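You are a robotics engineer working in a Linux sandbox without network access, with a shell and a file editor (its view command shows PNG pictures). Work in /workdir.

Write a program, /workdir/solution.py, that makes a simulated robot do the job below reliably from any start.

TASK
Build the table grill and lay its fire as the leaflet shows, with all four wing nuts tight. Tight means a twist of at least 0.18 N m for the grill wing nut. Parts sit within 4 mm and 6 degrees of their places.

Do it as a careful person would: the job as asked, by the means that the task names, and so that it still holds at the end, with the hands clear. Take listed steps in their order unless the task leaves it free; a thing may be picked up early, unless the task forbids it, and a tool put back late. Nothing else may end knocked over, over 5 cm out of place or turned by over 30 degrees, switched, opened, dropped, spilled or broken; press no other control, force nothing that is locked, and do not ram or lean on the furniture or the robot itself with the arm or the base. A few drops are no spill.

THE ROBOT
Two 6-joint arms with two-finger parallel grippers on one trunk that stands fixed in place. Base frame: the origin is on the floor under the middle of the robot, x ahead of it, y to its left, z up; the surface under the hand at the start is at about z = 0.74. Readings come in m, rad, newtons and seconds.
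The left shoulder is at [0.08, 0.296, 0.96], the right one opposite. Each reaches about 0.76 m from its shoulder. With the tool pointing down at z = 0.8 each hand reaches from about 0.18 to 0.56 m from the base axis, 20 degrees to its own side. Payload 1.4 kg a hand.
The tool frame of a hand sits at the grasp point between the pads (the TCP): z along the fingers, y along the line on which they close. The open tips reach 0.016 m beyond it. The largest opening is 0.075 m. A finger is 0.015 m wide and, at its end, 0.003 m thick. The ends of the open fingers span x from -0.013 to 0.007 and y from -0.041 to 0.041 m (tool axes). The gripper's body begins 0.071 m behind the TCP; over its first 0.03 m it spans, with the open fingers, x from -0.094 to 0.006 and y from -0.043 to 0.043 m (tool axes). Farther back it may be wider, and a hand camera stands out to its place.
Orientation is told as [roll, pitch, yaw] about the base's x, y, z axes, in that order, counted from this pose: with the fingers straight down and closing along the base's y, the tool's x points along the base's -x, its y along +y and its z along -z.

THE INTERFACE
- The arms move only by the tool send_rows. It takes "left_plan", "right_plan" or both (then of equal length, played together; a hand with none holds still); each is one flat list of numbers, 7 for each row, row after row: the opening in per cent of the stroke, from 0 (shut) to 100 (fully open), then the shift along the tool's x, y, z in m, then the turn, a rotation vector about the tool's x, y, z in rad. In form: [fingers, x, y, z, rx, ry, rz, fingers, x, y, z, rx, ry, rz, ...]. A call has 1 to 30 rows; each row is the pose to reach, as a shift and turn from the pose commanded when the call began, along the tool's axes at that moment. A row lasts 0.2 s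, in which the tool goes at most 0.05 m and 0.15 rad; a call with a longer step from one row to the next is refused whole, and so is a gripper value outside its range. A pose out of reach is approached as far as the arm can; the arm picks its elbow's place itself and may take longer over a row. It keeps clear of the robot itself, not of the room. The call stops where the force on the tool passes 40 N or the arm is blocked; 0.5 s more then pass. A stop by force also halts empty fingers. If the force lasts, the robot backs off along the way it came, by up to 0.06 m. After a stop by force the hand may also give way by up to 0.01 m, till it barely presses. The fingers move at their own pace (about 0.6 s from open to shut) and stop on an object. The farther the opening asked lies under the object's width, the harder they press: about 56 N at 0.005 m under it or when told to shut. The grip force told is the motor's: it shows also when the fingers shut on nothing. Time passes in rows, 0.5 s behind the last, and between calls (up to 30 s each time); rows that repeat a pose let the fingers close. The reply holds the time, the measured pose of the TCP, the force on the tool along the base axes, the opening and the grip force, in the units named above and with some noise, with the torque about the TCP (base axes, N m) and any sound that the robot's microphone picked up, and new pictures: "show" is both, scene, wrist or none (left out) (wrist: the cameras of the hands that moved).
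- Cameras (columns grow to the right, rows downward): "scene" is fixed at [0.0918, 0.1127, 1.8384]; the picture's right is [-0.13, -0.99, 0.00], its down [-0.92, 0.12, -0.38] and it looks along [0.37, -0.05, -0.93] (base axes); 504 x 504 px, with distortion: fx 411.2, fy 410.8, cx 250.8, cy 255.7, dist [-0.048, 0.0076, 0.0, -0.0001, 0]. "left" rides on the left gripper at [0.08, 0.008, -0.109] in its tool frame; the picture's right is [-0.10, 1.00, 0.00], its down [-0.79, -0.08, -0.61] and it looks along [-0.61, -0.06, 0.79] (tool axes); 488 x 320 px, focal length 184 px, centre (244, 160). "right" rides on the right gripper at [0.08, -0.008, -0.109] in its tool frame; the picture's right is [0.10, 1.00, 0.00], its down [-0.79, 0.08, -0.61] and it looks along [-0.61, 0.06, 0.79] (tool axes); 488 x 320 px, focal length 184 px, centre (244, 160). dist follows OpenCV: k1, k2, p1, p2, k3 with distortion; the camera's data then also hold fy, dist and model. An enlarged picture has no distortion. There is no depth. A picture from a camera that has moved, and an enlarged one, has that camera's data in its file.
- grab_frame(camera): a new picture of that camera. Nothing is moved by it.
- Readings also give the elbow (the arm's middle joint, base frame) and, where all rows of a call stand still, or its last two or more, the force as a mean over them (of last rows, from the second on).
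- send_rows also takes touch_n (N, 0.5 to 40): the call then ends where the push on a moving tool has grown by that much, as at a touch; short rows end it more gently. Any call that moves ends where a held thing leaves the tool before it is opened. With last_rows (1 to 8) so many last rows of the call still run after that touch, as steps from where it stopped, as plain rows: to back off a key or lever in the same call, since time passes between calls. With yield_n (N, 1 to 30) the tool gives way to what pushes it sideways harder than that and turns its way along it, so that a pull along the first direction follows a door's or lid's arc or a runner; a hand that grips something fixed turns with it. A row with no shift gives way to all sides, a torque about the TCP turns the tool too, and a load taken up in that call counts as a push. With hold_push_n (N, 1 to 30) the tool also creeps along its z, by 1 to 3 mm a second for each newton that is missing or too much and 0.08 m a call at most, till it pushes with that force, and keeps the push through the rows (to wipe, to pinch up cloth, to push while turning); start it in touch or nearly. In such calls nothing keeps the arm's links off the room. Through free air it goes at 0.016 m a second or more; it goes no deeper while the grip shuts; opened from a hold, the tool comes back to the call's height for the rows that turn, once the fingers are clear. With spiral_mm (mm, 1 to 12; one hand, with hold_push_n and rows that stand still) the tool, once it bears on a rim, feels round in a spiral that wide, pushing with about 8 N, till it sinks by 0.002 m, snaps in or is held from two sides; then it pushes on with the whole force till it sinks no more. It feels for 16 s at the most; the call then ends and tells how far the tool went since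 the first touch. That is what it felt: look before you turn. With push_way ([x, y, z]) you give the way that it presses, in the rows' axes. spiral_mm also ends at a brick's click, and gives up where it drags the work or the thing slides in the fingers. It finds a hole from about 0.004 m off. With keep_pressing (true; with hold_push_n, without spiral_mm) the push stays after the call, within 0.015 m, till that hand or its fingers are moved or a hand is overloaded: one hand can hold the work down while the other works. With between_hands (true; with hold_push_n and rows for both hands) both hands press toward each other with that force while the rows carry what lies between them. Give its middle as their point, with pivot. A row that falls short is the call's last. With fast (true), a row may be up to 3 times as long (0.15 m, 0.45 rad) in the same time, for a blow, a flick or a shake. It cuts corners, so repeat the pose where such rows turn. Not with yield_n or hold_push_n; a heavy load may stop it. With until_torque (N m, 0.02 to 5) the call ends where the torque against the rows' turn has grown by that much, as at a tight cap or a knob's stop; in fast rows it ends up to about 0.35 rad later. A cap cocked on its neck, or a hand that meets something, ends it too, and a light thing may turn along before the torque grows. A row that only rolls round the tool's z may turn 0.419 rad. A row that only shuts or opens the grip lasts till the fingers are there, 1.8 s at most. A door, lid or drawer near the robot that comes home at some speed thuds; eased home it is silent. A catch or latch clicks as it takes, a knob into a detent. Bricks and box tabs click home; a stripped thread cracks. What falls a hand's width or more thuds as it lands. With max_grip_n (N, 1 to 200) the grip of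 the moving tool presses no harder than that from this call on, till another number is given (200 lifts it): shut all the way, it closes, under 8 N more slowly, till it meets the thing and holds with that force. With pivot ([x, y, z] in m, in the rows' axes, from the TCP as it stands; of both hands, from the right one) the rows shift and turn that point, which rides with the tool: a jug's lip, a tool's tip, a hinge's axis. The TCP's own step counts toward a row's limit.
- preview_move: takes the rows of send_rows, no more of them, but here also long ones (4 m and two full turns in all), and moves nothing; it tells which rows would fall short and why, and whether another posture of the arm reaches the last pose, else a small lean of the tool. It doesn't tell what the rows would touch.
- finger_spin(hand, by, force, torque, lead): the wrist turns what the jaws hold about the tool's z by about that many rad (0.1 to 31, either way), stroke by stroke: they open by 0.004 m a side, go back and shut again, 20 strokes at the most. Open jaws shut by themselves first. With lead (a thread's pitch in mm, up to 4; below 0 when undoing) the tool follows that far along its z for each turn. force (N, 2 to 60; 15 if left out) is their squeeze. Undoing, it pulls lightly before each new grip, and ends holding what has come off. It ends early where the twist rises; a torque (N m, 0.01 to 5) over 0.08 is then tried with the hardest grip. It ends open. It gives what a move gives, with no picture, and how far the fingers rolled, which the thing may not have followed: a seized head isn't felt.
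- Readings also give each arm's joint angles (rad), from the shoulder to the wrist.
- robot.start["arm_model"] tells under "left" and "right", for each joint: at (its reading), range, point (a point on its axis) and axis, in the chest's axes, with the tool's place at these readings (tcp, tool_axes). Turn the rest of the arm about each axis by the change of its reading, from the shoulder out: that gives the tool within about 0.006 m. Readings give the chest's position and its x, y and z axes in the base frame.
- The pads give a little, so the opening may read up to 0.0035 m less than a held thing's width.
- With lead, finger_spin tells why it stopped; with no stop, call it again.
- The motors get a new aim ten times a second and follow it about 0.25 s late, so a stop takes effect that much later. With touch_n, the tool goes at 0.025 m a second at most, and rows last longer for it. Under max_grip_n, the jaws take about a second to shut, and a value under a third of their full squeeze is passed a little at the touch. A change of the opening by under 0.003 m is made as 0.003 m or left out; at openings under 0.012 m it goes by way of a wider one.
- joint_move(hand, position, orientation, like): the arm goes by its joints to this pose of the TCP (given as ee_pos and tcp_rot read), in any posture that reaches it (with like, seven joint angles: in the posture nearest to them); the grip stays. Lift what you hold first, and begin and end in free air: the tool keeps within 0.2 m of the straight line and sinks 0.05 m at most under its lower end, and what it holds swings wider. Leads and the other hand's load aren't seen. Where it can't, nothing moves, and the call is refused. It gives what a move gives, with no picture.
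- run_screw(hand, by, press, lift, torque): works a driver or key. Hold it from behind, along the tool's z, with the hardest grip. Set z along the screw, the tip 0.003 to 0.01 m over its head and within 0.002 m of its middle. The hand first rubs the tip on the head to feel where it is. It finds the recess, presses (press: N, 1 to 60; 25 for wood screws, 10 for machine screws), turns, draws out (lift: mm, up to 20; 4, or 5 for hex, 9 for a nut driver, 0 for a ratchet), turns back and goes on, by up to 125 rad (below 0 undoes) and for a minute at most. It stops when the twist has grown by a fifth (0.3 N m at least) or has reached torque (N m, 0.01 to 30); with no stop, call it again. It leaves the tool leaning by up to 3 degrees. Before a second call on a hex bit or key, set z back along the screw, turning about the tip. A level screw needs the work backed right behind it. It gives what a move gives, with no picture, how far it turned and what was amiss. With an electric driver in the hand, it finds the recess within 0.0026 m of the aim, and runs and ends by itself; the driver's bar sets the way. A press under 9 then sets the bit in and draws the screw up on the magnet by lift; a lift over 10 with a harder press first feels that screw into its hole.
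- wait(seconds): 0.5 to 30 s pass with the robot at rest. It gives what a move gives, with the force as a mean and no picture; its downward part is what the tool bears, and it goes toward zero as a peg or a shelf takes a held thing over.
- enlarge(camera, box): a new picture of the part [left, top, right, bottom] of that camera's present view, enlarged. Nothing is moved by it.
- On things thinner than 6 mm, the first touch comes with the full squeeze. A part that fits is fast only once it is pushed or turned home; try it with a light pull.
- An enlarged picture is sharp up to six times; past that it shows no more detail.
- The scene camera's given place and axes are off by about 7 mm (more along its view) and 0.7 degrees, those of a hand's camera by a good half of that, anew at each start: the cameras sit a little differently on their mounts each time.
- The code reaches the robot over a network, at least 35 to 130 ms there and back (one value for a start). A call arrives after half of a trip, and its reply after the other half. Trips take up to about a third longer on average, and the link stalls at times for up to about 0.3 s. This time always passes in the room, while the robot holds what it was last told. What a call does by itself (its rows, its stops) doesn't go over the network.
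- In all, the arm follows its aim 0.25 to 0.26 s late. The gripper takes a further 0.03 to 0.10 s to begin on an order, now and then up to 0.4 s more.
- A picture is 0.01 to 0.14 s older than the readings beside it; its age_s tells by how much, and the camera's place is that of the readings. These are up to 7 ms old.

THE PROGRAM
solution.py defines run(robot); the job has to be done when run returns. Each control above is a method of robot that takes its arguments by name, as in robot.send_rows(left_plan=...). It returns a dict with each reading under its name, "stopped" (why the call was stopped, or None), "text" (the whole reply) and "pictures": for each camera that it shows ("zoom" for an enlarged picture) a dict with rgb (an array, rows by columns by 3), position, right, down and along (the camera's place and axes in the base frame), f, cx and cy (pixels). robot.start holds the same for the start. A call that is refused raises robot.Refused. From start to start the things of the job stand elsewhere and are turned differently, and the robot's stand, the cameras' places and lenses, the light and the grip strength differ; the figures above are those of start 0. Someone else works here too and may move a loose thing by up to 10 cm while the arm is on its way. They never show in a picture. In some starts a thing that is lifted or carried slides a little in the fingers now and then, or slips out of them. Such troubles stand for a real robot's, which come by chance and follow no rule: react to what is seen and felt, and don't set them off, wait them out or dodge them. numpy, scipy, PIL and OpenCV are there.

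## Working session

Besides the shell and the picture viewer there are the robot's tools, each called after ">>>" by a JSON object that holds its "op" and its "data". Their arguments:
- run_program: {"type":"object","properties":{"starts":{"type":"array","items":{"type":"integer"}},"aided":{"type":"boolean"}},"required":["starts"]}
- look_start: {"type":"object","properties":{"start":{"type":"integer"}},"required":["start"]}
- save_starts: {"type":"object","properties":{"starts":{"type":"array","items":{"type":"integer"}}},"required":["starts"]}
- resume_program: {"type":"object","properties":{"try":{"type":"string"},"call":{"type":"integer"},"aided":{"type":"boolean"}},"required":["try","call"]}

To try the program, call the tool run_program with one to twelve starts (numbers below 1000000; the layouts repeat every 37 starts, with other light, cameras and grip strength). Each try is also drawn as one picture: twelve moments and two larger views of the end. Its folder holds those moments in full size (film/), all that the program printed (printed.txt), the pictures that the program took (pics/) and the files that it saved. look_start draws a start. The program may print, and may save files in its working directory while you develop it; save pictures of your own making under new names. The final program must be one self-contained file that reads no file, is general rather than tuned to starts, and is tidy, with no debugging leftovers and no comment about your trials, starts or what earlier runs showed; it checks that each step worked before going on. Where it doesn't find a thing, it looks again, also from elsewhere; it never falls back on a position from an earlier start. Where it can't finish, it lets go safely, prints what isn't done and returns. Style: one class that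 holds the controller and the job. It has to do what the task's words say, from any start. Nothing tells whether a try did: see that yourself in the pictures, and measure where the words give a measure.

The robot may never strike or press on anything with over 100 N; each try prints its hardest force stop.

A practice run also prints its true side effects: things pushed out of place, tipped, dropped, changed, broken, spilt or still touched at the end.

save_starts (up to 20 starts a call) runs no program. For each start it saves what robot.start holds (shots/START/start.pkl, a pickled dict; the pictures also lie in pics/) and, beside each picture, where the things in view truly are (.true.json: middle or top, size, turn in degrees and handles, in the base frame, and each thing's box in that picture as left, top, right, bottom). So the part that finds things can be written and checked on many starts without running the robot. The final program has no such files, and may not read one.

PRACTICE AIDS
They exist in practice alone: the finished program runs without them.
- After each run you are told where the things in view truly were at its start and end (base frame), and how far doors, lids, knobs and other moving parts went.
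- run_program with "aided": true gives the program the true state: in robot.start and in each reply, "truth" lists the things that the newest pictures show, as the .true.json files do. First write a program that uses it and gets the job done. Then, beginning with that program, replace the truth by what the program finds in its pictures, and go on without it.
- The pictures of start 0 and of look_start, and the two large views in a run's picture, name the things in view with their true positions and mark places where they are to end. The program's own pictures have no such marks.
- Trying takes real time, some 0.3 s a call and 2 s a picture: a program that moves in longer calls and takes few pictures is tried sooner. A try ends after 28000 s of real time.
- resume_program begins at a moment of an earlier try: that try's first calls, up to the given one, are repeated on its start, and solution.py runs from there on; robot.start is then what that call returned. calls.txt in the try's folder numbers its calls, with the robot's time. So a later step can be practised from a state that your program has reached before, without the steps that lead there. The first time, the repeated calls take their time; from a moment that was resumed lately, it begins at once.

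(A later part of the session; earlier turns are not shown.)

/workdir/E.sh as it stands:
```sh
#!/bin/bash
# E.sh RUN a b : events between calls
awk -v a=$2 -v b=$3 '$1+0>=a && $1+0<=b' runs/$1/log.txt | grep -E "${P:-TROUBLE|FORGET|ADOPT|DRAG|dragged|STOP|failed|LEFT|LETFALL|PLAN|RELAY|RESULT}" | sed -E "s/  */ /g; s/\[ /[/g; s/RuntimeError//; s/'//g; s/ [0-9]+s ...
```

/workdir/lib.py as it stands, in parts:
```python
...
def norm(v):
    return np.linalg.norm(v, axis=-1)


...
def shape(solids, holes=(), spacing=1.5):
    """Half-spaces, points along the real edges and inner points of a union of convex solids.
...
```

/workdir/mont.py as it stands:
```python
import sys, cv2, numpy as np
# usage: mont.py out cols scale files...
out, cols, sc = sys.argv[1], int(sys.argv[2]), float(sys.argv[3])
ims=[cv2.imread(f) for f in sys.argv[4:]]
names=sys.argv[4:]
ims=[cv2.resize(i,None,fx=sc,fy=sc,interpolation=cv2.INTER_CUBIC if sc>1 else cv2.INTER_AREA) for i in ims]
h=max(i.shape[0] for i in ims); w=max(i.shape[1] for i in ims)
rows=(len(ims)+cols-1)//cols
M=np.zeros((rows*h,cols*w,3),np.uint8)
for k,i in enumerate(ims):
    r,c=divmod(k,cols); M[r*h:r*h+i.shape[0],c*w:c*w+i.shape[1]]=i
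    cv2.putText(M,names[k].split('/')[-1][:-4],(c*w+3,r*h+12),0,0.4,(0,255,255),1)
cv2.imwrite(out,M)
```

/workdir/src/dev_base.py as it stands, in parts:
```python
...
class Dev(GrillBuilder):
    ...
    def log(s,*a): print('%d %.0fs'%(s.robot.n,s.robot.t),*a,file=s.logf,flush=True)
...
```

>>> {"op": "run_program", "data": {"starts": [4,5,9,17,11,12,13,15]}}

```text
start 4: the program ran to its end; ended at 1731 s after 1634 calls; force stops 0; side effects: none; picture: runs/059_start4/film.png
truly, at the start (base frame, m): grill foot plate middle [0.411, 0.11, 0.752], turned -90.0 degrees; ash pan middle [0.364, 0.473, 0.748], turned -92.0 degrees; grill leg middle [0.535, 0.281, 0.789], turned -90.0 degrees; grill leg middle [0.535, 0.237, 0.789], turned -90.0 degrees; grill leg middle [0.535, 0.193, 0.789], turned -90.0 degrees; grill leg middle [0.535, 0.149, 0.789], turned -90.0 degrees; fire bowl middle [0.557, 0.487, 0.762], turned -156.0 degrees; grill handle middle [0.266, 0.238, 0.747], turned -178.0 degrees; grill handle middle [0.215, 0.004, 0.747], turned -4.0 degrees; charcoal grate middle [0.511, -0.129, 0.747], turned 81.0 degrees; charcoal log middle [0.235, -0.247, 0.754], turned 25.0 degrees; charcoal log middle [0.576, -0.29, 0.754], turned 58.0 degrees; charcoal log middle [0.392, -0.257, 0.754], turned 30.0 degrees; wood-wool firelighter middle [0.264, -0.054, 0.755], turned 154.0 degrees; wood-wool firelighter middle [0.285, -0.326, 0.755], turned 31.0 degrees; cooking rack middle [0.367, -0.111, 0.759], turned -92.0 degrees
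truly, at the end (base frame, m): grill foot plate middle [0.411, 0.11, 0.752], turned -90.0 degrees; ash pan middle [0.41, 0.11, 0.754], turned 90.0 degrees; grill leg middle [0.356, 0.01, 0.791], turned 178.0 degrees; grill leg middle [0.466, 0.21, 0.791], turned 178.0 degrees; grill leg middle [0.356, 0.21, 0.791], turned 178.0 degrees; grill leg middle [0.466, 0.01, 0.791], turned -2.0 degrees; fire bowl middle [0.412, 0.109, 0.788], turned -90.0 degrees; grill handle middle [0.411, 0.009, 0.818], turned -90.0 degrees; grill handle middle [0.411, 0.209, 0.818], turned 90.0 degrees; charcoal grate middle [0.411, 0.11, 0.776], turned -90.0 degrees; charcoal log middle [0.411, 0.162, 0.788], turned 89.0 degrees; charcoal log middle [0.411, 0.111, 0.788], turned 90.0 degrees; charcoal log middle [0.41, 0.055, 0.788], turned 90.0 degrees; wood-wool firelighter middle [0.41, 0.136, 0.789], turned 175.0 degrees; wood-wool firelighter middle [0.411, 0.085, 0.789], turned 21.0 degrees; cooking rack middle [0.411, 0.108, 0.825], turned -90.0 degrees

start 5: the program ran to its end; ended at 1650 s after 1639 calls; force stops 0; side effects: none; picture: runs/059_start5/film.png
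truly, at the start (base frame, m): grill foot plate middle [0.331, 0.032, 0.752], turned 91.0 degrees; ash pan middle [0.26, 0.323, 0.748], turned -91.0 degrees; grill leg middle [0.485, 0.181, 0.789], turned -90.0 degrees; grill leg middle [0.485, 0.137, 0.789], turned -90.0 degrees; grill leg middle [0.485, 0.093, 0.789], turned -90.0 degrees; grill leg middle [0.485, 0.049, 0.789], turned -90.0 degrees; fire bowl middle [0.491, 0.354, 0.762], turned 107.0 degrees; grill handle middle [0.184, 0.093, 0.747], turned 9.0 degrees; grill handle middle [0.194, -0.103, 0.747], turned -18.0 degrees; charcoal grate middle [0.604, -0.309, 0.747], turned -162.0 degrees; charcoal log middle [0.228, -0.289, 0.754], turned -149.0 degrees; charcoal log middle [0.514, -0.181, 0.754], turned -23.0 degrees; charcoal log middle [0.277, -0.427, 0.754], turned -144.0 degrees; wood-wool firelighter middle [0.342, -0.458, 0.755], turned -150.0 degrees; wood-wool firelighter middle [0.448, -0.152, 0.755], turned 179.0 degrees; cooking rack middle [0.363, -0.248, 0.759], turned -82.0 degrees
truly, at the end (base frame, m): grill foot plate middle [0.331, 0.032, 0.752], turned 91.0 degrees; ash pan middle [0.331, 0.032, 0.754], turned 91.0 degrees; grill leg middle [0.384, 0.133, 0.791], turned -1.0 degrees; grill leg middle [0.278, -0.069, 0.791], turned -1.0 degrees; grill leg middle [0.388, -0.067, 0.791], turned -91.0 degrees; grill leg middle [0.275, 0.131, 0.791], turned 1.0 degrees; fire bowl middle [0.33, 0.032, 0.788], turned -89.0 degrees; grill handle middle [0.329, 0.131, 0.818], turned -88.0 degrees; grill handle middle [0.332, -0.069, 0.818], turned -89.0 degrees; charcoal grate middle [0.604, -0.309, 0.747], turned -162.0 degrees; charcoal log middle [0.228, -0.289, 0.754],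 turned -149.0 degrees; charcoal log middle [0.514, -0.181, 0.754], turned -23.0 degrees; charcoal log middle [0.277, -0.427, 0.754], turned -144.0 degrees; wood-wool firelighter middle [0.342, -0.458, 0.755], turned -150.0 degrees; wood-wool firelighter middle [0.448, -0.152, 0.755], turned 179.0 degrees; cooking rack middle [0.363, -0.248, 0.759], turned -82.0 degrees
Trouble: the nut does not go in
Trouble: the nut is not where it was
Trouble: the left arm was stopped on its way: out of reach
Trouble: the left arm was stopped on its way: out of reach
Trouble: the left arm was stopped on its way: out of reach
Trouble: the left arm was stopped on its way: out of reach
Trouble: the left arm was stopped on its way: out of reach
TimeoutError: too many troubles

start 9: the program ran to its end; ended at 1608 s after 1422 calls; force stops 0; side effects: none; picture: runs/059_start9/film.png
truly, at the start (base frame, m): grill foot plate middle [0.415, 0.14, 0.752], turned -99.0 degrees; ash pan middle [0.325, 0.5, 0.748], turned 96.0 degrees; grill leg middle [0.535, 0.281, 0.789], turned -90.0 degrees; grill leg middle [0.535, 0.237, 0.789], turned -90.0 degrees; grill leg middle [0.535, 0.193, 0.789], turned -90.0 degrees; grill leg middle [0.535, 0.149, 0.789], turned -90.0 degrees; fire bowl middle [0.507, 0.472, 0.762], turned -97.0 degrees; grill handle middle [0.257, 0.372, 0.747], turned -95.0 degrees; grill handle middle [0.215, 0.003, 0.747], turned -166.0 degrees; charcoal grate middle [0.581, -0.139, 0.747], turned 100.0 degrees; charcoal log middle [0.54, -0.261, 0.754], turned -90.0 degrees; charcoal log middle [0.289, -0.271, 0.754], turned -42.0 degrees; charcoal log middle [0.606, 0.039, 0.754], turned -64.0 degrees; wood-wool firelighter middle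 [0.233, 0.116, 0.755], turned 176.0 degrees; wood-wool firelighter middle [0.391, -0.266, 0.755], turned -103.0 degrees; cooking rack middle [0.358, -0.104, 0.759], turned -43.0 degrees
truly, at the end (base frame, m): grill foot plate middle [0.415, 0.14, 0.752], turned -99.0 degrees; ash pan middle [0.415, 0.139, 0.754], turned 81.0 degrees; grill leg middle [0.376, 0.247, 0.791], turned -10.0 degrees; grill leg middle [0.485, 0.23, 0.791], turned 79.0 degrees; grill leg middle [0.345, 0.05, 0.791], turned -11.0 degrees; grill leg middle [0.454, 0.033, 0.791], turned 79.0 degrees; fire bowl middle [0.415, 0.139, 0.788], turned -99.0 degrees; grill handle middle [0.4, 0.041, 0.818], turned -99.0 degrees; grill handle middle [0.43, 0.239, 0.818], turned -99.0 degrees; charcoal grate middle [0.416, 0.138, 0.776], turned -99.0 degrees; charcoal log middle [0.418, 0.14, 0.788], turned -99.0 degrees; charcoal log middle [0.408, 0.086, 0.788], turned -99.0 degrees; charcoal log middle [0.424, 0.19, 0.788], turned -99.0 degrees; wood-wool firelighter middle [0.42, 0.165, 0.789], turned -35.0 degrees; wood-wool firelighter middle [0.414, 0.115, 0.789], turned 29.0 degrees; cooking rack middle [0.414, 0.14, 0.825], turned -99.0 degrees
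Trouble: the log slipped out of the fingers

start 17: the program ran to its end; ended at 2451 s after 2330 calls; force stops 3, the hardest at 58 N; side effects: none; picture: runs/059_start17/film.png
truly, at the start (base frame, m): grill foot plate middle [0.493, 0.18, 0.752], turned -96.0 degrees; ash pan middle [0.465, 0.609, 0.748], turned -82.0 degrees; grill leg middle [0.635, 0.331, 0.789], turned -90.0 degrees; grill leg middle [0.635, 0.287, 0.789], turned -90.0 degrees; grill leg middle [0.635, 0.243, 0.789], turned -90.0 degrees; grill leg middle [0.635, 0.199, 0.789], turned -90.0 degrees; fire bowl middle [0.753, 0.56, 0.762], turned 51.0 degrees; grill handle middle [0.418, 0.359, 0.747], turned -112.0 degrees; grill handle middle [0.347, 0.166, 0.747], turned -24.0 degrees; charcoal grate middle [0.79, -0.172, 0.747], turned -80.0 degrees; charcoal log middle [0.5, -0.353, 0.754], turned 32.0 degrees; charcoal log middle [0.42, -0.199, 0.754], turned -26.0 degrees; charcoal log middle [0.521, -0.207, 0.754], turned -174.0 degrees; wood-wool firelighter middle [0.498, -0.275, 0.755], turned 8.0 degrees; wood-wool firelighter middle [0.35, 0.067, 0.755], turned 180.0 degrees; cooking rack middle [0.527, -0.057, 0.759], turned 73.0 degrees
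truly, at the end (base frame, m): grill foot plate middle [0.52, 0.165, 0.752], turned -97.0 degrees; ash pan middle [0.521, 0.166, 0.754], turned -97.0 degrees; grill leg middle [0.562, 0.059, 0.791], turned -9.0 degrees; grill leg middle [0.478, 0.271, 0.791], turned -10.0 degrees; grill leg middle [0.453, 0.073, 0.791], turned -8.0 degrees; fire bowl middle [0.52, 0.165, 0.788], turned 83.0 degrees; grill handle middle [0.532, 0.263, 0.818], turned -97.0 degrees; grill handle middle [0.508, 0.067, 0.818], turned 82.0 degrees; charcoal grate middle [0.52, 0.165, 0.776], turned 84.0 degrees; charcoal log middle [0.515, 0.113, 0.788], turned 83.0 degrees; charcoal log middle [0.526, 0.218, 0.788], turned -96.0 degrees; charcoal log middle [0.519, 0.164, 0.788], turned 84.0 degrees; wood-wool firelighter middle [0.52, 0.19, 0.789], turned 10.0 degrees; wood-wool firelighter middle [0.519, 0.138, 0.789], turned 166.0 degrees; cooking rack middle [0.52, 0.167, 0.825], turned 83.0 degrees; wind shield middle [0.468, 0.172, 0.828], turned -97.0 degrees

start 11: the program ran to its end; ended at 1849 s after 1721 calls; force stops 0; side effects: none; picture: runs/059_start11/film.png
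truly, at the start (base frame, m): grill foot plate middle [0.403, -0.028, 0.752], turned -88.0 degrees; ash pan middle [0.339, 0.346, 0.748], turned -89.0 degrees; grill leg middle [0.535, 0.131, 0.789], turned -90.0 degrees; grill leg middle [0.535, 0.087, 0.789], turned -90.0 degrees; grill leg middle [0.535, 0.043, 0.789], turned -90.0 degrees; grill leg middle [0.535, -0.001, 0.789], turned -90.0 degrees; fire bowl middle [0.511, 0.34, 0.762], turned 70.0 degrees; grill handle middle [0.273, -0.074, 0.747], turned -12.0 degrees; grill handle middle [0.25, -0.271, 0.747], turned 150.0 degrees; charcoal grate middle [0.477, -0.314, 0.747], turned -91.0 degrees; charcoal log middle [0.314, -0.46, 0.754], turned 123.0 degrees; charcoal log middle [0.43, -0.528, 0.754], turned 140.0 degrees; charcoal log middle [0.637, -0.457, 0.754], turned 18.0 degrees; wood-wool firelighter middle [0.264, 0.071, 0.755], turned 58.0 degrees; wood-wool firelighter middle [0.558, -0.289, 0.755], turned 170.0 degrees; cooking rack middle [0.365, -0.265, 0.759], turned -90.0 degrees
truly, at the end (base frame, m): grill foot plate middle [0.403, -0.028, 0.752], turned -88.0 degrees; ash pan middle [0.404, -0.029, 0.754], turned -88.0 degrees; grill leg middle [0.462, -0.126, 0.791], turned -180.0 degrees; grill leg middle [0.352, -0.131, 0.791], turned 0.0 degrees; grill leg middle [0.454, 0.074, 0.791], turned 90.0 degrees; grill leg middle [0.344, 0.069, 0.791], turned -180.0 degrees; fire bowl middle [0.403, -0.028, 0.788], turned -87.0 degrees; grill handle middle [0.399, 0.072, 0.818], turned 93.0 degrees; grill handle middle [0.407, -0.129, 0.818], turned 93.0 degrees; charcoal grate middle [0.403, -0.029, 0.776], turned -87.0 degrees; charcoal log middle [0.401, 0.025, 0.788],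 turned -87.0 degrees; charcoal log middle [0.403, -0.028, 0.788], turned -87.0 degrees; charcoal log middle [0.406, -0.082, 0.788], turned 93.0 degrees; wood-wool firelighter middle [0.404, -0.055, 0.789], turned 38.0 degrees; wood-wool firelighter middle [0.402, -0.003, 0.789], turned -150.0 degrees; cooking rack middle [0.403, -0.028, 0.825], turned -87.0 degrees
Trouble: the leg does not go home
Trouble: the log is not where it was
Trouble: the rack is not where it was

start 12: the program ran to its end; ended at 1790 s after 1799 calls; force stops 0; side effects: none; picture: runs/059_start12/film.png
truly, at the start (base frame, m): grill foot plate middle [0.392, 0.043, 0.752], turned -94.0 degrees; ash pan middle [0.355, 0.278, 0.748], turned 101.0 degrees; grill leg middle [0.535, 0.181, 0.789], turned -90.0 degrees; grill leg middle [0.535, 0.137, 0.789], turned -90.0 degrees; grill leg middle [0.535, 0.093, 0.789], turned -90.0 degrees; grill leg middle [0.535, 0.049, 0.789], turned -90.0 degrees; fire bowl middle [0.539, 0.374, 0.762], turned 95.0 degrees; grill handle middle [0.238, 0.098, 0.747], turned -1.0 degrees; grill handle middle [0.274, -0.069, 0.747], turned 6.0 degrees; charcoal grate middle [0.558, -0.224, 0.747], turned -94.0 degrees; charcoal log middle [0.326, -0.371, 0.754], turned 98.0 degrees; charcoal log middle [0.654, -0.405, 0.754], turned -101.0 degrees; charcoal log middle [0.452, -0.331, 0.754], turned 161.0 degrees; wood-wool firelighter middle [0.329, -0.517, 0.755], turned 156.0 degrees; wood-wool firelighter middle [0.228, -0.079, 0.755], turned -99.0 degrees; cooking rack middle [0.296, -0.242, 0.759], turned -20.0 degrees
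truly, at the end (base frame, m): grill foot plate middle [0.392, 0.043, 0.752], turned -94.0 degrees; ash pan middle [0.394, 0.043, 0.754], turned -94.0 degrees; grill leg middle [0.441, -0.061, 0.791], turned 175.0 degrees; grill leg middle [0.344, 0.146, 0.791], turned 85.0 degrees; grill leg middle [0.332, -0.054, 0.791], turned 175.0 degrees; grill leg middle [0.454, 0.139, 0.791], turned -95.0 degrees; fire bowl middle [0.394, 0.043, 0.788], turned -94.0 degrees; grill handle middle [0.387, -0.057, 0.818], turned -94.0 degrees; grill handle middle [0.399, 0.143, 0.818], turned 86.0 degrees; charcoal grate middle [0.395, 0.042, 0.776], turned -94.0 degrees; charcoal log middle [0.395, 0.043, 0.788], turned -93.0 degrees; charcoal log middle [0.39, -0.012, 0.788], turned 88.0 degrees; charcoal log middle [0.399, 0.096, 0.788], turned -94.0 degrees; wood-wool firelighter middle [0.398, 0.069, 0.789], turned -169.0 degrees; wood-wool firelighter middle [0.392, 0.017, 0.789], turned 10.0 degrees; cooking rack middle [0.392, 0.042, 0.825], turned -93.0 degrees

start 13: the program ran to its end; ended at 1764 s after 1831 calls; force stops 0; side effects: none; picture: runs/059_start13/film.png
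truly, at the start (base frame, m): grill foot plate middle [0.45, 0.153, 0.752], turned -73.0 degrees; ash pan middle [0.377, 0.433, 0.748], turned -99.0 degrees; grill leg middle [0.585, 0.281, 0.789], turned -90.0 degrees; grill leg middle [0.585, 0.237, 0.789], turned -90.0 degrees; grill leg middle [0.585, 0.193, 0.789], turned -90.0 degrees; grill leg middle [0.585, 0.149, 0.789], turned -90.0 degrees; fire bowl middle [0.574, 0.432, 0.762], turned -88.0 degrees; grill handle middle [0.278, 0.174, 0.747], turned 34.0 degrees; grill handle middle [0.307, -0.026, 0.747], turned 179.0 degrees; charcoal grate middle [0.583, -0.104, 0.747], turned 174.0 degrees; charcoal log middle [0.33, -0.317, 0.754], turned 49.0 degrees; charcoal log middle [0.367, -0.229, 0.754], turned 98.0 degrees; charcoal log middle [0.592, -0.295, 0.754], turned -87.0 degrees; wood-wool firelighter middle [0.278, 0.077, 0.755], turned 102.0 degrees; wood-wool firelighter middle [0.267, -0.154, 0.755], turned -117.0 degrees; cooking rack middle [0.42, -0.103, 0.759], turned -93.0 degrees
truly, at the end (base frame, m): grill foot plate middle [0.45, 0.153, 0.752], turned -73.0 degrees; ash pan middle [0.448, 0.153, 0.754], turned 107.0 degrees; grill leg middle [0.532, 0.074, 0.791], turned -75.0 degrees; grill leg middle [0.427, 0.041, 0.791], turned -75.0 degrees; grill leg middle [0.473, 0.265, 0.791], turned -75.0 degrees; grill leg middle [0.367, 0.232, 0.791], turned -73.0 degrees; fire bowl middle [0.45, 0.153, 0.788], turned -73.0 degrees; grill handle middle [0.479, 0.056, 0.818], turned 107.0 degrees; grill handle middle [0.42, 0.248, 0.818], turned -73.0 degrees; charcoal grate middle [0.45, 0.153, 0.776], turned -73.0 degrees; charcoal log middle [0.45, 0.155, 0.788], turned -74.0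 degrees; charcoal log middle [0.466, 0.102, 0.788], turned 106.0 degrees; charcoal log middle [0.432, 0.203, 0.788], turned -74.0 degrees; wood-wool firelighter middle [0.458, 0.131, 0.789], turned 23.0 degrees; wood-wool firelighter middle [0.443, 0.179, 0.789], turned -166.0 degrees; cooking rack middle [0.45, 0.153, 0.825], turned -72.0 degrees
Trouble: the lighter is not where it was

start 15: the program ran to its end; ended at 2521 s after 3018 calls; force stops 0; side effects: none; picture: runs/059_start15/film.png
truly, at the start (base frame, m): grill foot plate middle [0.457, 0.04, 0.752], turned -84.0 degrees; ash pan middle [0.342, 0.383, 0.748], turned -95.0 degrees; grill leg middle [0.585, 0.181, 0.789], turned -90.0 degrees; grill leg middle [0.585, 0.137, 0.789], turned -90.0 degrees; grill leg middle [0.585, 0.093, 0.789], turned -90.0 degrees; grill leg middle [0.585, 0.049, 0.789], turned -90.0 degrees; fire bowl middle [0.63, 0.383, 0.762], turned -85.0 degrees; grill handle middle [0.29, 0.088, 0.747], turned 19.0 degrees; grill handle middle [0.322, -0.084, 0.747], turned 166.0 degrees; charcoal grate middle [0.56, -0.251, 0.747], turned -79.0 degrees; charcoal log middle [0.692, -0.363, 0.754], turned -15.0 degrees; charcoal log middle [0.351, -0.377, 0.754], turned -148.0 degrees; charcoal log middle [0.469, -0.462, 0.754], turned 121.0 degrees; wood-wool firelighter middle [0.261, -0.165, 0.755], turned -164.0 degrees; wood-wool firelighter middle [0.324, -0.247, 0.755], turned 30.0 degrees; cooking rack middle [0.432, -0.212, 0.759], turned -91.0 degrees
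truly, at the end (base frame, m): grill foot plate middle [0.457, 0.113, 0.752], turned -84.0 degrees; ash pan middle [0.457, 0.113, 0.754], turned -84.0 degrees; grill leg middle [0.502, 0.218, 0.791], turned 4.0 degrees; grill leg middle [0.521, 0.019, 0.791], turned -176.0 degrees; grill leg middle [0.412, 0.008, 0.791], turned 4.0 degrees; grill leg middle [0.392, 0.207, 0.791], turned -176.0 degrees; fire bowl middle [0.457, 0.112, 0.788], turned -84.0 degrees; grill handle middle [0.466, 0.014, 0.818], turned 95.0 degrees; grill handle middle [0.447, 0.212, 0.818], turned -84.0 degrees; charcoal grate middle [0.458, 0.112, 0.776], turned -85.0 degrees; charcoal log middle [0.453, 0.164, 0.788], turned 95.0 degrees; charcoal log middle [0.464, 0.059, 0.788], turned -85.0 degrees; charcoal log middle [0.457, 0.113, 0.788], turned -85.0 degrees; wood-wool firelighter middle [0.459, 0.087, 0.789], turned -151.0 degrees; wood-wool firelighter middle [0.456, 0.139, 0.789], turned 41.0 degrees; cooking rack middle [0.455, 0.112, 0.825], turned -84.0 degrees
Trouble: the leg does not go in
Trouble: the leg does not go in
Trouble: the log slipped out of the fingers
```

```bash
cd /workdir; for s in 4 5 9 17 11 12 13 15; do echo "== $s"; P="TROUBLE|FORGET|ADOPT|DRAG|dragged|STOP|failed|LEFT|RELAY" W=150 N=26 ./E.sh 059_start$s 80 9999; done
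```

```text
== 4
115 ADOPT nut [416 283 739] up 1.00 
127 ADOPT leg stand [541 208 740] up 1.00 
400 RELAY to [460 420 740] 120 up 1.00
605 RELAY to [240 80 740] 0 up 1.00
1195 RELAY to [415 78 811] 179 up 1.00
1362 set_in failed (the log does not go home)
1410 RELAY to [240 0. 740] 90 up 1.00
1633 LEFT []
== 5
85 ADOPT log [224 -284 738] up 1.00 
97 ADOPT rack [360 -244 739] up 1.00 
97 ADOPT handle [189 -99 739] up 1.00 
110 ADOPT nut [334 208 740] up 1.00 
116 ADOPT handle [179 97 740] up 1.00 
116 ADOPT nut [166 261 739] up 1.00 
155 DRAG handle 30 right [189 -99] by [30 -73] at [-21 41 16] lean 23 p 3
171 ADOPT handle [218 -172 740] up 1.00 
178 ADOPT handle [218 -172 740] up 1.00 
178 dragged [(array([28.9, -72]), -1)]
178 DRAG handle 32 left [178 96] by [46 -19] at [-5.1 0.3 16] lean 23 p 6
193 ADOPT handle [215 97 740] up 1.00 
200 ADOPT handle [213 98 740] up 1.00 
200 dragged [(array([35 , 1.9]), -8)]
200 DRAG handle 37 left [213 98] by [23 -55] at [-17 78 16] lean 23 p 3
217 ADOPT handle [209 45 739] up 1.00 
224 ADOPT handle [208 45 739] up 1.00 
224 dragged [(array([-5.2, -52]), -5)]
224 DRAG handle 39 left [208 46] by [23 -55] at [-18 77 16] lean 29 p 1
243 ADOPT handle [220 -6.8 740] up 1.00 
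249 ADOPT handle [221 -6.1 740] up 1.00 
249 dragged [(array([12.4, -52]), -12)]
267 RELAY to [420 -360 740] -60 up 1.00
760 RELAY to [340 -120 740] -90 up 1.00
1291 set_in failed (the nut does not go in)
1473 set_in failed (the nut does not go in)
== 9
404 RELAY to [300 200 740] 180 up 1.00
962 RELAY to [413 141 810] -8 up 1.00
1043 RELAY to [280 0. 740] 120 up 1.00
1094 RELAY to [280 0. 740] -60 up 1.00
1174 RELAY to [280 0. 740] -60 up 1.00
1192 FORGET log 27 [286 -3.9 786]
1192 TROUBLE log (the log slipped out of the fingers) [mount, take, take, withdraw, move, move, drive, send, send, call]
1201 ADOPT log [298 -24 739] up 1.00 
1207 ADOPT log [297 -24 740] up 1.00 
1421 LEFT []
== 17
126 ADOPT nut [504 439 740] up 1.00 
187 RELAY to [340 0. 740] -90 up 1.00
256 RELAY to [340 0. 740] -90 up 1.00
325 RELAY to [340 0. 740] -90 up 1.00
386 RELAY to [340 0. 740] -90 up 1.00
518 DRAG bowl 12 left [754 566] by [-73 -30] at [-77 61 46] lean 34 p 6
535 ADOPT bowl [683 533 741] up 1.00 
535 dragged [(array([-72 , -33]), 2)]
603 STOP stopped in row 13 (left hand): the force on the tool passed its limit at 58 N (the readings are from after the stop); the commanded pose is n
772 set_in failed (the bowl does not go home)
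1717 DRAG grate 14 right [795 -167] by [-80 0.] at [-34 -4.4 16] lean 57 p 10
1741 ADOPT grate [721 -160 741] up 1.00 
1741 dragged [(array([-74.6, 7.4]), 17)]
1741 DRAG grate 35 right [721 -159] by [-73 -30] at [-34 -3.5 16] lean 34 p 6
1758 ADOPT grate [651 -177 741] up 1.00 
1758 dragged [(array([-69.1, -17]), 32)]
1781 RELAY to [360 -20 740] 0 up 1.00
1869 RELAY to [340 0. 740] 0 up 1.00
1923 RELAY to [340 0. 740] 0 up 1.00
2007 RELAY to [340 0. 740] 0 up 1.00
2074 set_in failed (the lighter does not go home)
2121 RELAY to [340 0. 740] 0 up 1.00
2203 RELAY to [360 0. 740] 90 up 1.00
2287 STOP stopped in row 5 (left hand): the force on the tool passed its limit at 40 N (the readings are from after the stop); the commanded pose is n
2287 set_in failed (the left arm was stopped on its way: stopped in row 5 (left hand): the force on the tool passed its limit at 40 N (the readings ar
2290 STOP stopped in row 4 (left hand): the force on the tool passed its limit at 40 N (the readings are from after the stop); the commanded pose is n
== 11
133 RELAY to [300 40 740] 30 up 1.00
253 set_in failed (the leg does not go home)
290 set_in failed (the leg does not go home)
290 TROUBLE leg (the leg does not go home) [mount, set_in, set_in]
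291 RELAY to [440 460 740] -30 up 1.00
661 RELAY to [300 -60 740] 165 up 1.00
1370 FORGET log 26 [661 -450 740]
1370 TROUBLE log (the log is not where it was) [take, take, approach]
1378 ADOPT log [660 -450 740] up 1.00 
1384 ADOPT log [656 -452 741] up 1.00 
1400 RELAY to [280 -200 740] 90 up 1.00
1534 FORGET rack 13 [382 -263 740]
1534 TROUBLE rack (the rack is not where it was) [mount, take, take, approach]
1543 ADOPT rack [389 -305 740] up 1.00 
1720 LEFT []
== 12
117 DRAG handle 22 left [229 96] by [30 0.] at [-19 -0.9 14] lean 17 p 1
134 ADOPT handle [262 94 740] up 1.00 
140 ADOPT handle [261 96 739] up 1.00 
140 dragged [(array([31.9, -0.5]), 1)]
1318 set_in failed (the log does not go home)
1424 RELAY to [280 -120 740] 150 up 1.00
1518 RELAY to [340 -120 740] -15 up 1.00
1690 set_in failed (the shield does not go home)
1741 set_in failed (the shield does not go home)
1798 LEFT []
== 13
349 set_in failed (the leg does not go home)
1311 RELAY to [300 -40 740] 90 up 1.00
1389 RELAY to [340 0. 740] -60 up 1.00
1450 RELAY to [340 0. 740] -60 up 1.00
1513 RELAY to [340 0. 740] -120 up 1.00
1624 FORGET lighter 32 [271 -154 740]
1624 TROUBLE lighter (the lighter is not where it was) [mount, take, take, approach]
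1633 ADOPT lighter [286 -223 740] up 1.00 
1639 ADOPT lighter [285 -223 740] up 1.00 
1651 RELAY to [340 0. 740] -120 up 1.00
1830 LEFT []
== 15
184 set_in failed (the leg does not go home)
384 set_in failed (the leg does not go in)
384 TROUBLE leg (the leg does not go in) [mount, set_in, set_in, enter]
385 RELAY to [360 20 740] 0 up 1.00
582 set_in failed (the leg does not go in)
633 set_in failed (the leg does not go in)
633 TROUBLE leg (the leg does not go in) [mount, set_in, set_in, enter]
634 RELAY to [360 20 740] 0 up 1.00
699 RELAY to [360 20 740] 90 up 1.00
777 RELAY to [360 20 740] 0 up 1.00
1738 RELAY to [320 -20 740] -60 up 1.00
1855 RELAY to [340 -60 740] 90 up 1.00
1924 RELAY to [340 -60 740] 90 up 1.00
1944 FORGET log 27 [339 -59 783]
1944 TROUBLE log (the log slipped out of the fingers) [mount, take, take, withdraw, move, move, drive, send, send, call]
1954 ADOPT log [338 -55 740] up 1.00 
1960 ADOPT log [337 -55 740] up 1.00 
2027 RELAY to [340 0. 740] 30 up 1.00
2160 RELAY to [340 0. 740] 30 up 1.00
2443 set_in failed (the shield does not go in)
2608 set_in failed (the shield does not go in)
2766 set_in failed (the shield does not go in)
2923 set_in failed (the shield does not go in)
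3017 LEFT []
```

```bash
cd /workdir; export P="PLAN|lower|held|failed|RESULT"; echo 11; W=110 N=14 ./E.sh 059_start11 195 290; echo 13;  W=110 N=12 ./E.sh 059_start13 285 380; echo 15;  W=110 N=24 ./E.sh 059_start15 110 384
```

```text
11
206 held [-0.1 -0.1 0.4 -12 104 9.3] w15.0
233 lower [0. 0. 7.6] -> [0.7 -1.9 14 -10 -6.6 -0.7] F2 
238 lower [-0. -0. -2.] -> [0.9 -2.1 13 -11 -7.1 0.2] F9 
243 lower [-0. -0. -7.] -> [0.8 -2.1 13 -11 -7.9 0.4] F10 
248 lower [-0. -0. -14] -> [0.8 -2.2 14 -17 -9.5 -0.1] F14 
253 lower [-0. -0. -25] -> [0.7 -2.4 14 -21 -12 2. ] F14 
253 set_in failed (the leg does not go home)
270 lower [0. 0. 7.6] -> [0.5 0.5 14 2.7 -1.3 1.5] F6 
275 lower [-0. -0. -2.] -> [0.5 0.4 14 -1.3 -1.7 1.3] F9 
280 lower [-0. -0. -7.] -> [0.5 0.3 14 -4.9 -5. 2.2] F10 
285 lower [-0. -0. -14] -> [0.5 0.2 13 -5.6 -5. 2. ] F11 
290 lower [-0. -0. -25] -> [0.6 -0.1 13 -10 -7.8 2.7] F16 
290 set_in failed (the leg does not go home)
13
289 lower [-0.3 0.7 7.3] -> [1.8 0.5 8.6 1.3 -3.5 -0.3] F2 
294 lower [-0. -0. -2.] -> [2. 0.2 0.6 -0.3 -5.2 -1.2] F2 
299 RESULT [0.1 1.4 -0.4 3.8 0.6 -2.8] 
299 PLAN leg 22 left cost 1.9 seat [-100 -55] pad [0. 0. 44] tilt 22 L 0.00 from [589 153]
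317 held [-1.3 -0. -0.2 -0. 56 -3.3] w15.1
334 lower [0. 0. 7.6] -> [-0.5 -0.2 18 16 1.2 -11] F20 
343 lower [-0.5 -0.1 8.8] -> [-1.9 -0.3 14 3.3 7.3 0.9] F14 
346 lower [-0. -0. -2.] -> [-1.1 -0.2 8.2 -1.4 59 5.6] F21 
349 lower [-0. -0. -7.] -> [-4.4 -1.2 2.3 -37 145 0.5] F14 
349 set_in failed (the leg does not go home)
374 lower [0. 0. 7.6] -> [8.8 2. 18 22 -37 -2.4] F18 
15
117 lower [0. 0. -4.8] -> [0.6 -0.5 0.4 -2.6 -4. 0.2] F4 
124 RESULT [-0.5 -0.4 -0.3 1. 0.7 -0.5] 
124 PLAN leg 21 left cost 1.9 seat [100 55] pad [0. 0. 44] tilt 22 L 0.00 from [584 137]
138 held [-0.4 -0. -0.2 0.9 7.5 0.5] w15.1
164 lower [0. 0. 7.6] -> [-1.7 -0.3 12 13 6.9 -10] F3 
169 lower [-0. -0. -2.] -> [1.3 -2.4 12 1.4 -4.1 -12] F4 
174 lower [-0. -0. -7.] -> [1.3 -3. 12 -5.2 1.7 3.9] F9 
179 lower [-0. -0. -14] -> [1.5 -2.6 12 -5.8 -2.8 -2.9] F11 
184 lower [-0. -0. -25] -> [1.5 -3. 12 -15 -4. 5.9] F14 
184 set_in failed (the leg does not go home)
211 lower [0. 0. 7.6] -> [0.8 -1.4 16 -3.3 2.4 -5.2] F4 
231 lower [-0.4 -0.4 6.7] -> [0.4 0.1 16 4. -3.3 -4.7] F3 
251 lower [-0.7 -1.6 6.3] -> [0.8 -2. 16 0. -3.2 5.5] F6 
268 lower [-1.1 -1.4 6.5] -> [0.5 -2.1 16 -1.2 -4.9 0.8] F5 
285 lower [-1.1 -0.6 6.6] -> [0.9 -1.6 16 -3.8 -4.1 -2.5] F3 
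305 lower [-2. -0.7 6.5] -> [0.2 -1.6 16 -1.1 -1.2 5.7] F7 
325 lower [-1.6 -0.9 6.5] -> [0.7 -1. 16 0.8 -4.2 6. ] F4 
345 lower [-2.1 -0.8 6.3] -> [0.7 -1.1 16 0.8 -6.5 2.7] F5 
365 lower [-2.7 -1.5 6.5] -> [0.2 -2.9 16 -1.8 -10 -1.4] F4 
384 lower [-2.3 -0.3 6.6] -> [0.4 -1.4 16 1.9 -11 1.9] F4 
384 set_in failed (the leg does not go in)
```

```bash
cd /workdir; awk '$1>=130 && $1<=170' runs/059_start15/log.txt | grep -E "see (leg|plate)" | sed -E "s/  */ /g" | cut -c1-100; ls runs/059_start15/o | awk -F. '$1>=135 && $1<=215' | tr '\n' ' '; python3 mont.py v/b.jpg 1 1 runs/059_start15/o/0169.jpg
```

```text
130 121s see leg stand 18 0.63 699 [-0. -0.3 -0.4 -3.7 0.6 -1. ] m0.9
130 121s see leg 21 0.72 110 [-0.1 -0.2 0.1 3.5 0.7 -0.5] m0.5
132 123s see leg stand 18 0.64 845 [-1.8 0.7 -1.1 -0.5 -0.7 -3.6] m1.7
132 123s see leg 21 0.79 134 [-0.1 -0. 0.1 0.7 -0.7 0.6] m0.3
134 124s see leg stand 18 0.62 755 [-0.6 1.3 -1.6 2.3 -2.6 -3.3] m1.4
134 124s see leg 21 0.76 118 [-0.1 -0. -0.1 0. -0.1 0.9] m0.2
138 128s see leg 21 0.71 127 [-0.1 -0.5 0.3 3. 0.6 -0.8] m0.5
144 134s see leg 21 0.71 108 [-0.1 -0. -0. -2.1 0.8 -5.2] m0.1
144 134s see plate 10 0.78 568 [ 0.7 -0. 0.1 -0. -3.6 -0.6] m0.6
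149 135s see leg 21 0.72 111 [0. 0.1 0.1 0.9 0.9 4.6] m0.1
149 135s see plate 10 0.78 599 [ 0.5 0. -0.2 0.2 -2.5 -0. ] m0.6
156 138s see leg 21 0.61 108 [-0.1 -0. 0.1 3.6 0.7 -2.9] m0.5
156 138s see plate 10 0.78 596 [-0.9 1.1 0.6 1.9 -1.5 2.8] m1.2
164 143s see leg 21 0.69 96 [-0.1 -0.1 -0.1 5.7 0.1 -5.3] m0.5
164 143s see plate 10 0.78 615 [-1. 0.7 0.5 0.9 -1. 4.9] m1.0
169 145s see leg 21 0.70 96 [-0.1 -0. 0. 0.4 1. -5.5] m0.2
169 145s see plate 10 0.76 619 [-0.3 -0.2 -0.6 -1. -0.1 1.3] m0.8
0138.jpg 0144.jpg 0149.jpg 0156.jpg 0164.jpg 0169.jpg 0174.jpg 0179.jpg 0184.jpg 0191.jpg 0196.jpg 0203.jpg 0211.jpg 
```

View /workdir/v/b.jpg

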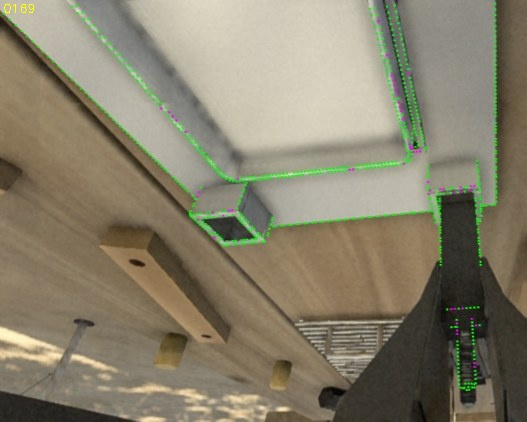

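```bash
cd /workdir; cat > crop.py <<'EOF'
import cv2,sys,numpy as np
# crop.py out scale cols file:x0,y0,x1,y1 ...
out,sc,cols=sys.argv[1],float(sys.argv[2]),int(sys.argv[3]); ims=[]
for a in sys.argv[4:]:
    f,_,b=a.partition(':'); im=cv2.imread(f)
    if b: x0,y0,x1,y1=map(int,b.split(',')); im=im[y0:y1,x0:x1]
    ims.append(cv2.resize(im,None,fx=sc,fy=sc,interpolation=cv2.INTER_CUBIC))
H=max(i.shape[0] for i in ims); W=max(i.shape[1] for i in ims)
ims=[cv2.copyMakeBorder(i,0,H-i.shape[0]+2,0,W-i.shape[1]+2,0) for i in ims]
ims+=[ims[0]*0]*(-len(ims)%cols)
cv2.imwrite(out,np.vstack([np.hstack(ims[i:i+cols]) for i in range(0,len(ims),cols)]))
EOF
R=runs/059_start15/o; python3 -c "
from PIL import Image
for n in (138,144,149,156,164): print(Image.open('$R/%04d.jpg'%n).size)"; python3 crop.py v/b.jpg 2.2 4 $R/0138.jpg:180,0,310,320 $R/0144.jpg:-140,-270,-10,-1 $R/0156.jpg:-140,-270,-10,-1 $R/0169.jpg:-140,-270,-10,-1
```

```text
(488, 320)
(523, 420)
(924, 415)
(527, 420)
(529, 422)
```

View /workdir/v/b.jpg

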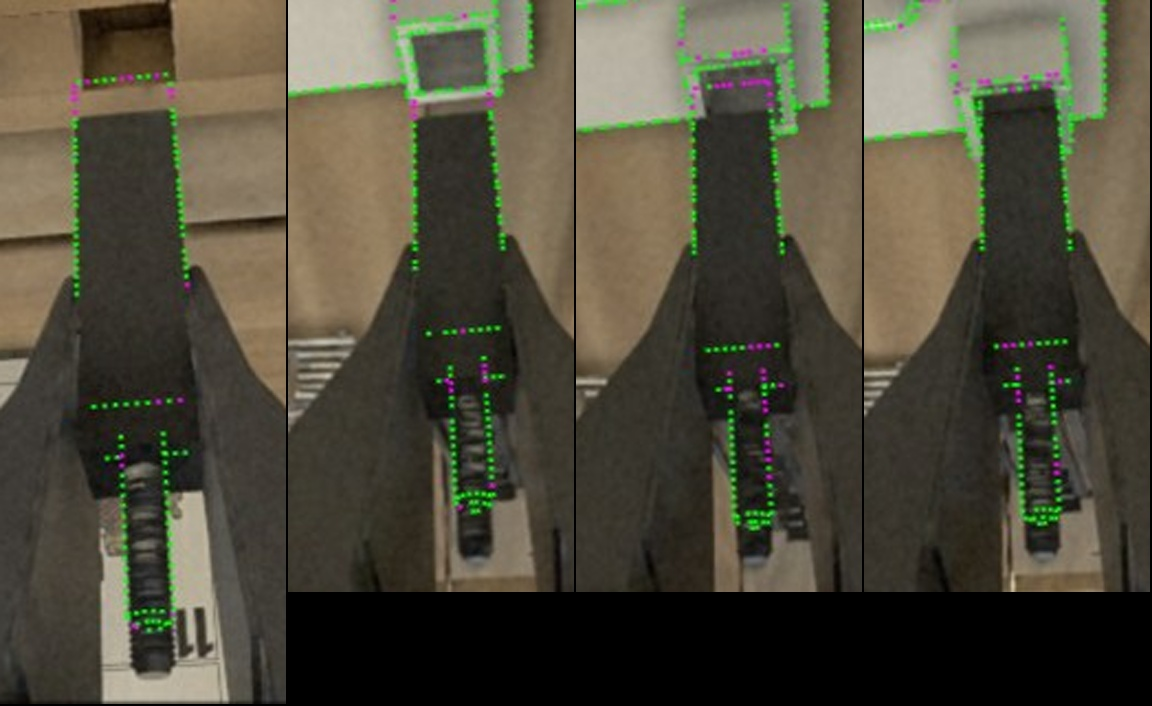

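```bash
cd /workdir; cat > t58.py <<'EOF'
import glob,re,sys,numpy as np
np.set_printoptions(precision=1,suppress=True)
for f in sorted(sum([glob.glob(f'runs/{p}*/log.txt') for p in ('052','056','058','059')],[])):
    cur=None; held=False; out=[]
    for l in open(f):
        w=l.split()
        if len(w)<3: continue
        if w[2]=='PLAN': cur=' '.join(w[3:5]); held=False
        if w[2] in('RESULT','sitting','TROUBLE'): held=False
        if w[2]=='held':
            held=True; v=np.array(re.findall(r'\[([^\]]*)\]',l)[0].split(),float)
            if np.linalg.norm(v[:3])>2.6 or abs(v[4])>90: out.append('%s %s H%.0f,%.0f,%.0f'%(w[0],cur.split()[0][:3],v[0],v[2],v[4]))
        elif held and w[2]=='see' and ' '.join(w[3:5])==cur and float(w[5])>.5 and 'shield' not in cur:
            v=np.array(re.findall(r'\[([^\]]*)\]',l)[0].split(),float)
            if np.linalg.norm(v[:3])>3 and np.linalg.norm(v[3:])<60: out.append('%s %s %.0f,%.0f,%.0f'%(w[0],cur.split()[0][:3],*v[:3]))
    print(f[5:-8],' | '.join(out[:7]))
EOF
python3 t58.py | cut -c1-190; ls runs/059_start15/pics | head -4;  ls runs/059_start15/pics | wc -l; sed -n 138,140p runs/059_start15/calls.txt | cut -c1-150
```

```text
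052_start10 285 leg H2,4,52 | 303 leg H-2,-1,-13 | 352 leg H-0,-1,121 | 1521 gra H3,0,3 | 1691 log H-3,-0,-26 | 1810 log H0,-1,95 | 1898 log H0,-4,-6
052_start17 
052_start18 
052_start23 808 han -0,4,0 | 1799 log H-1,-3,-9 | 1865 log H-3,-2,-9 | 1951 lig H-3,-1,-6
052_start5 
052_start6 133 leg H-3,-0,-18 | 1371 gra H3,1,11 | 1452 log H0,-3,-1 | 1472 log H1,-2,11 | 2391 lig H-2,-2,4
056_start14 
056_start17 
056_start18 115 pan -2,-1,2 | 1184 log H2,2,17 | 1217 log H-3,-3,-11 | 1326 log H4,2,18 | 1329 log 0,0,-4 | 1344 log H1,-4,2 | 1468 lig -0,-0,3
056_start3 201 leg H-3,-1,-34
056_start4 151 pan 0,0,-3 | 1206 gra -0,3,1 | 1288 log H-1,-3,-8 | 1351 log H2,1,-0 | 1409 log H-0,-5,4
056_start5 
056_start7 260 leg H-4,-4,3 | 1395 log H-0,-4,0 | 1494 log H-1,-3,9
056_start9 
058_start1 148 leg H-2,-2,-14 | 1191 log H3,-5,16 | 1331 log H-1,-3,-4
058_start11 159 leg H-0,-3,-5 | 210 leg 0,-3,5 | 212 leg -0,3,2
058_start13 
058_start19 3292 gra H-1,2,-19 | 3955 log H-0,-0,-111
058_start20 457 leg H1,-8,-234 | 3166 log H-2,-6,1041 | 3538 log H-3,-3,1 | 3555 log H-1,-4,-7
058_start21 328 leg 0,0,-3 | 670 leg H-3,-2,-27 | 1168 leg 0,3,-2 | 1719 leg H-2,-1,-14
058_start5 
058_start9 
059_start11 206 leg H-0,0,104 | 438 leg H0,-3,-2 | 1339 log H2,-3,5 | 1400 log H1,2,-11 | 1494 lig H-2,-3,1
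059_start12 335 leg H0,-3,-6 | 1292 log H5,-1,-6 | 1367 log H-1,-1,-108 | 1443 log H1,-2,4
059_start13 1450 log H1,-3,17 | 1513 log H-0,-4,35 | 1597 lig H-2,-2,2
059_start15 780 leg -0,-1,-6 | 2027 log H-3,-2,-19 | 2082 lig H-2,-6,-6
059_start17 557 bow H-0,1,-1 | 1781 gra H1,2,-5 | 1923 log H4,-1,4 | 2007 log H-1,-5,-5 | 2027 log H2,-3,-4
059_start4 1428 log H0,-4,-7
059_start5 1192 nut -2,-0,3
059_start9 1043 log H-1,-4,-5 | 1152 log -0,-1,3
000_left.json
000_left.png
000_right.json
000_right.png
2898
138 128.1 s enlarge
139 132.7 s send_rows
140 133.5 s joint_move
```

```bash
cd /workdir; grep -E "see (left|right) tool" runs/059_start15/log.txt runs/059_start11/log.txt | sed -E "s/  */ /g; s/runs.059_//" | cut -c1-120;  R=runs/059_start15/o; n=$(grep -E "see left tool" runs/059_start15/log.txt | tail -1 | cut -d' ' -f1); python3 crop.py v/b.jpg 1.1 2 $R/$(printf %04d $n).jpg $R/0130.jpg $R/0132.jpg $R/0134.jpg
```

```text
start15/log.txt:20 27s see left tool 0.68 183 [-1.6 0.6 3. 0.3 -2.6 -1.3] m0.8
start15/log.txt:22 29s see left tool 0.53 202 [ 0. 0. -0. -0.7 -3. 1.1] m0.7
start15/log.txt:24 30s see left tool 0.59 205 [ 0.1 0. -0.1 0.2 -2.9 -0.2] m0.7
start15/log.txt:51 60s see right tool 0.54 185 [-0. 0. 0. -0. -2.1 0.8] m0.4
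start15/log.txt:53 62s see right tool 0.41 199 [ 0.1 -0.1 -0.1 -0.2 -1.3 0.8] m0.4
start15/log.txt:55 63s see right tool 0.48 202 [ 0. 0. 0. 0. -1.1 0.9] m0.3
start11/log.txt:17 28s see left tool 0.69 178 [ 0.1 -0. 0. 0.6 -0.3 -1.1] m0.2
start11/log.txt:19 29s see left tool 0.57 214 [ 0. -0. -0. -0.3 -2.7 0.5] m0.5
start11/log.txt:21 30s see left tool 0.61 210 [ 0. -0. -0.1 0.4 -2. -0.6] m0.5
start11/log.txt:42 59s see right tool 0.47 186 [-1.7 -1.5 2.5 1.4 -1.6 0.3] m0.8
start11/log.txt:44 61s see right tool 0.33 203 [ 0.1 -0.1 0. 0.1 -2.3 -0. ] m0.5
start11/log.txt:46 62s see right tool 0.47 207 [ 0.1 0. -0.1 -0.3 -2.5 0.3] m0.6
```

View /workdir/v/b.jpg

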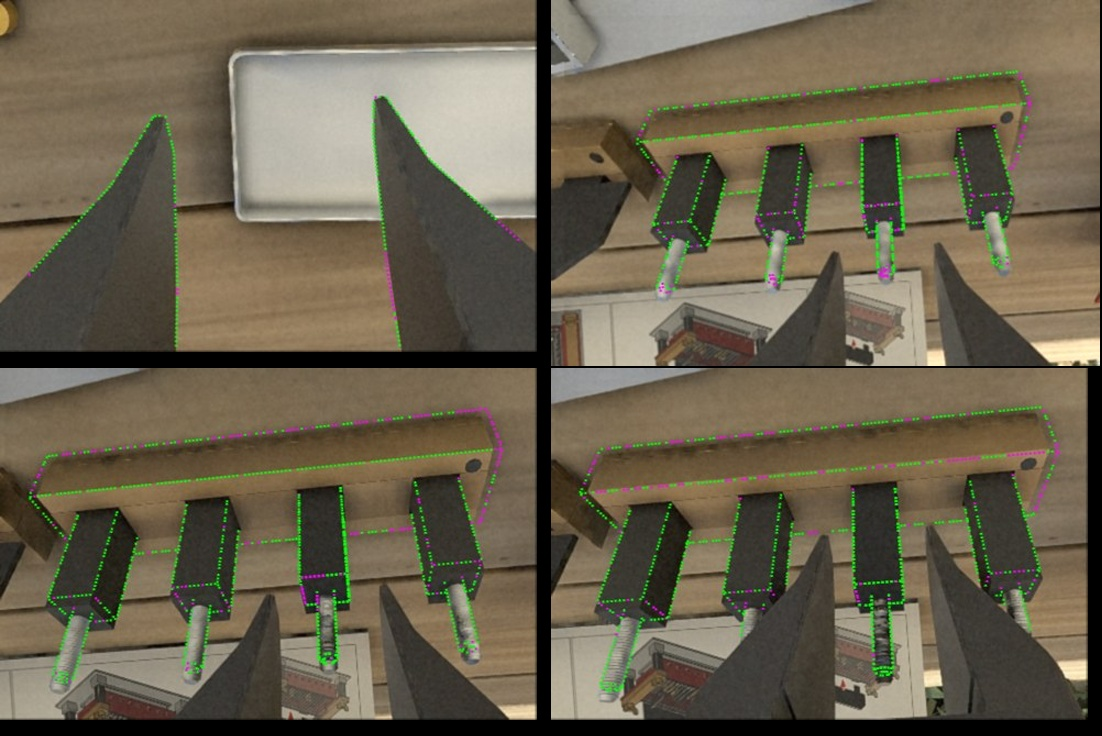

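```bash
cd /workdir; ls runs/059_start15/pics | sed -n '7,10p'; cat runs/059_start15/pics/$(ls runs/059_start15/pics | sed -n '7p') | tr -d ' \n' | cut -c1-500; echo; grep -l "pics" t*.py | tail -5; grep -c enlarge runs/059_start15/calls.txt; awk '$1<=130' runs/059_start15/log.txt | grep -E "see leg stand" | sed -E "s/  */ /g"; sed -n 100p runs/059_start15/calls.log | cut -c1-200
```

```text
006_zoom.json
006_zoom.png
007_zoom.json
007_zoom.png
{"position":[0.1605,-0.2003,1.8502],"right":[0.5714,-0.8207,0.0],"down":[-0.7896,-0.5497,-0.2726],"along":[0.2237,0.1558,-0.9621],"f":1131.8,"cx":745.5,"cy":695.8,"age_s":0.05}

t25.py
t35.py
t5.py
t7.py
t9.py
1446
16 7s see leg stand 18 0.62 300 [-0.4 0.3 0.6 0.4 0.4 -1.5] m0.2
74 88s see leg stand 18 0.61 436 [-0.5 -1. -0.6 1. -0.7 0.4] m1.0
80 91s see leg stand 18 0.69 337 [-0.2 -1.4 0.4 -0.4 -1.1 -2.4] m1.8
130 121s see leg stand 18 0.63 699 [-0. -0.3 -0.4 -3.7 0.6 -1. ] m0.9
257 184.2 send_rows {'left_plan': 1} None [-7.5, 2.8, -2.4] [0.02, -0.16, 0.06] 0.0151 51.0 ["left joints allow a turn about the tool's z of: [1.047, -3.142]"]
```

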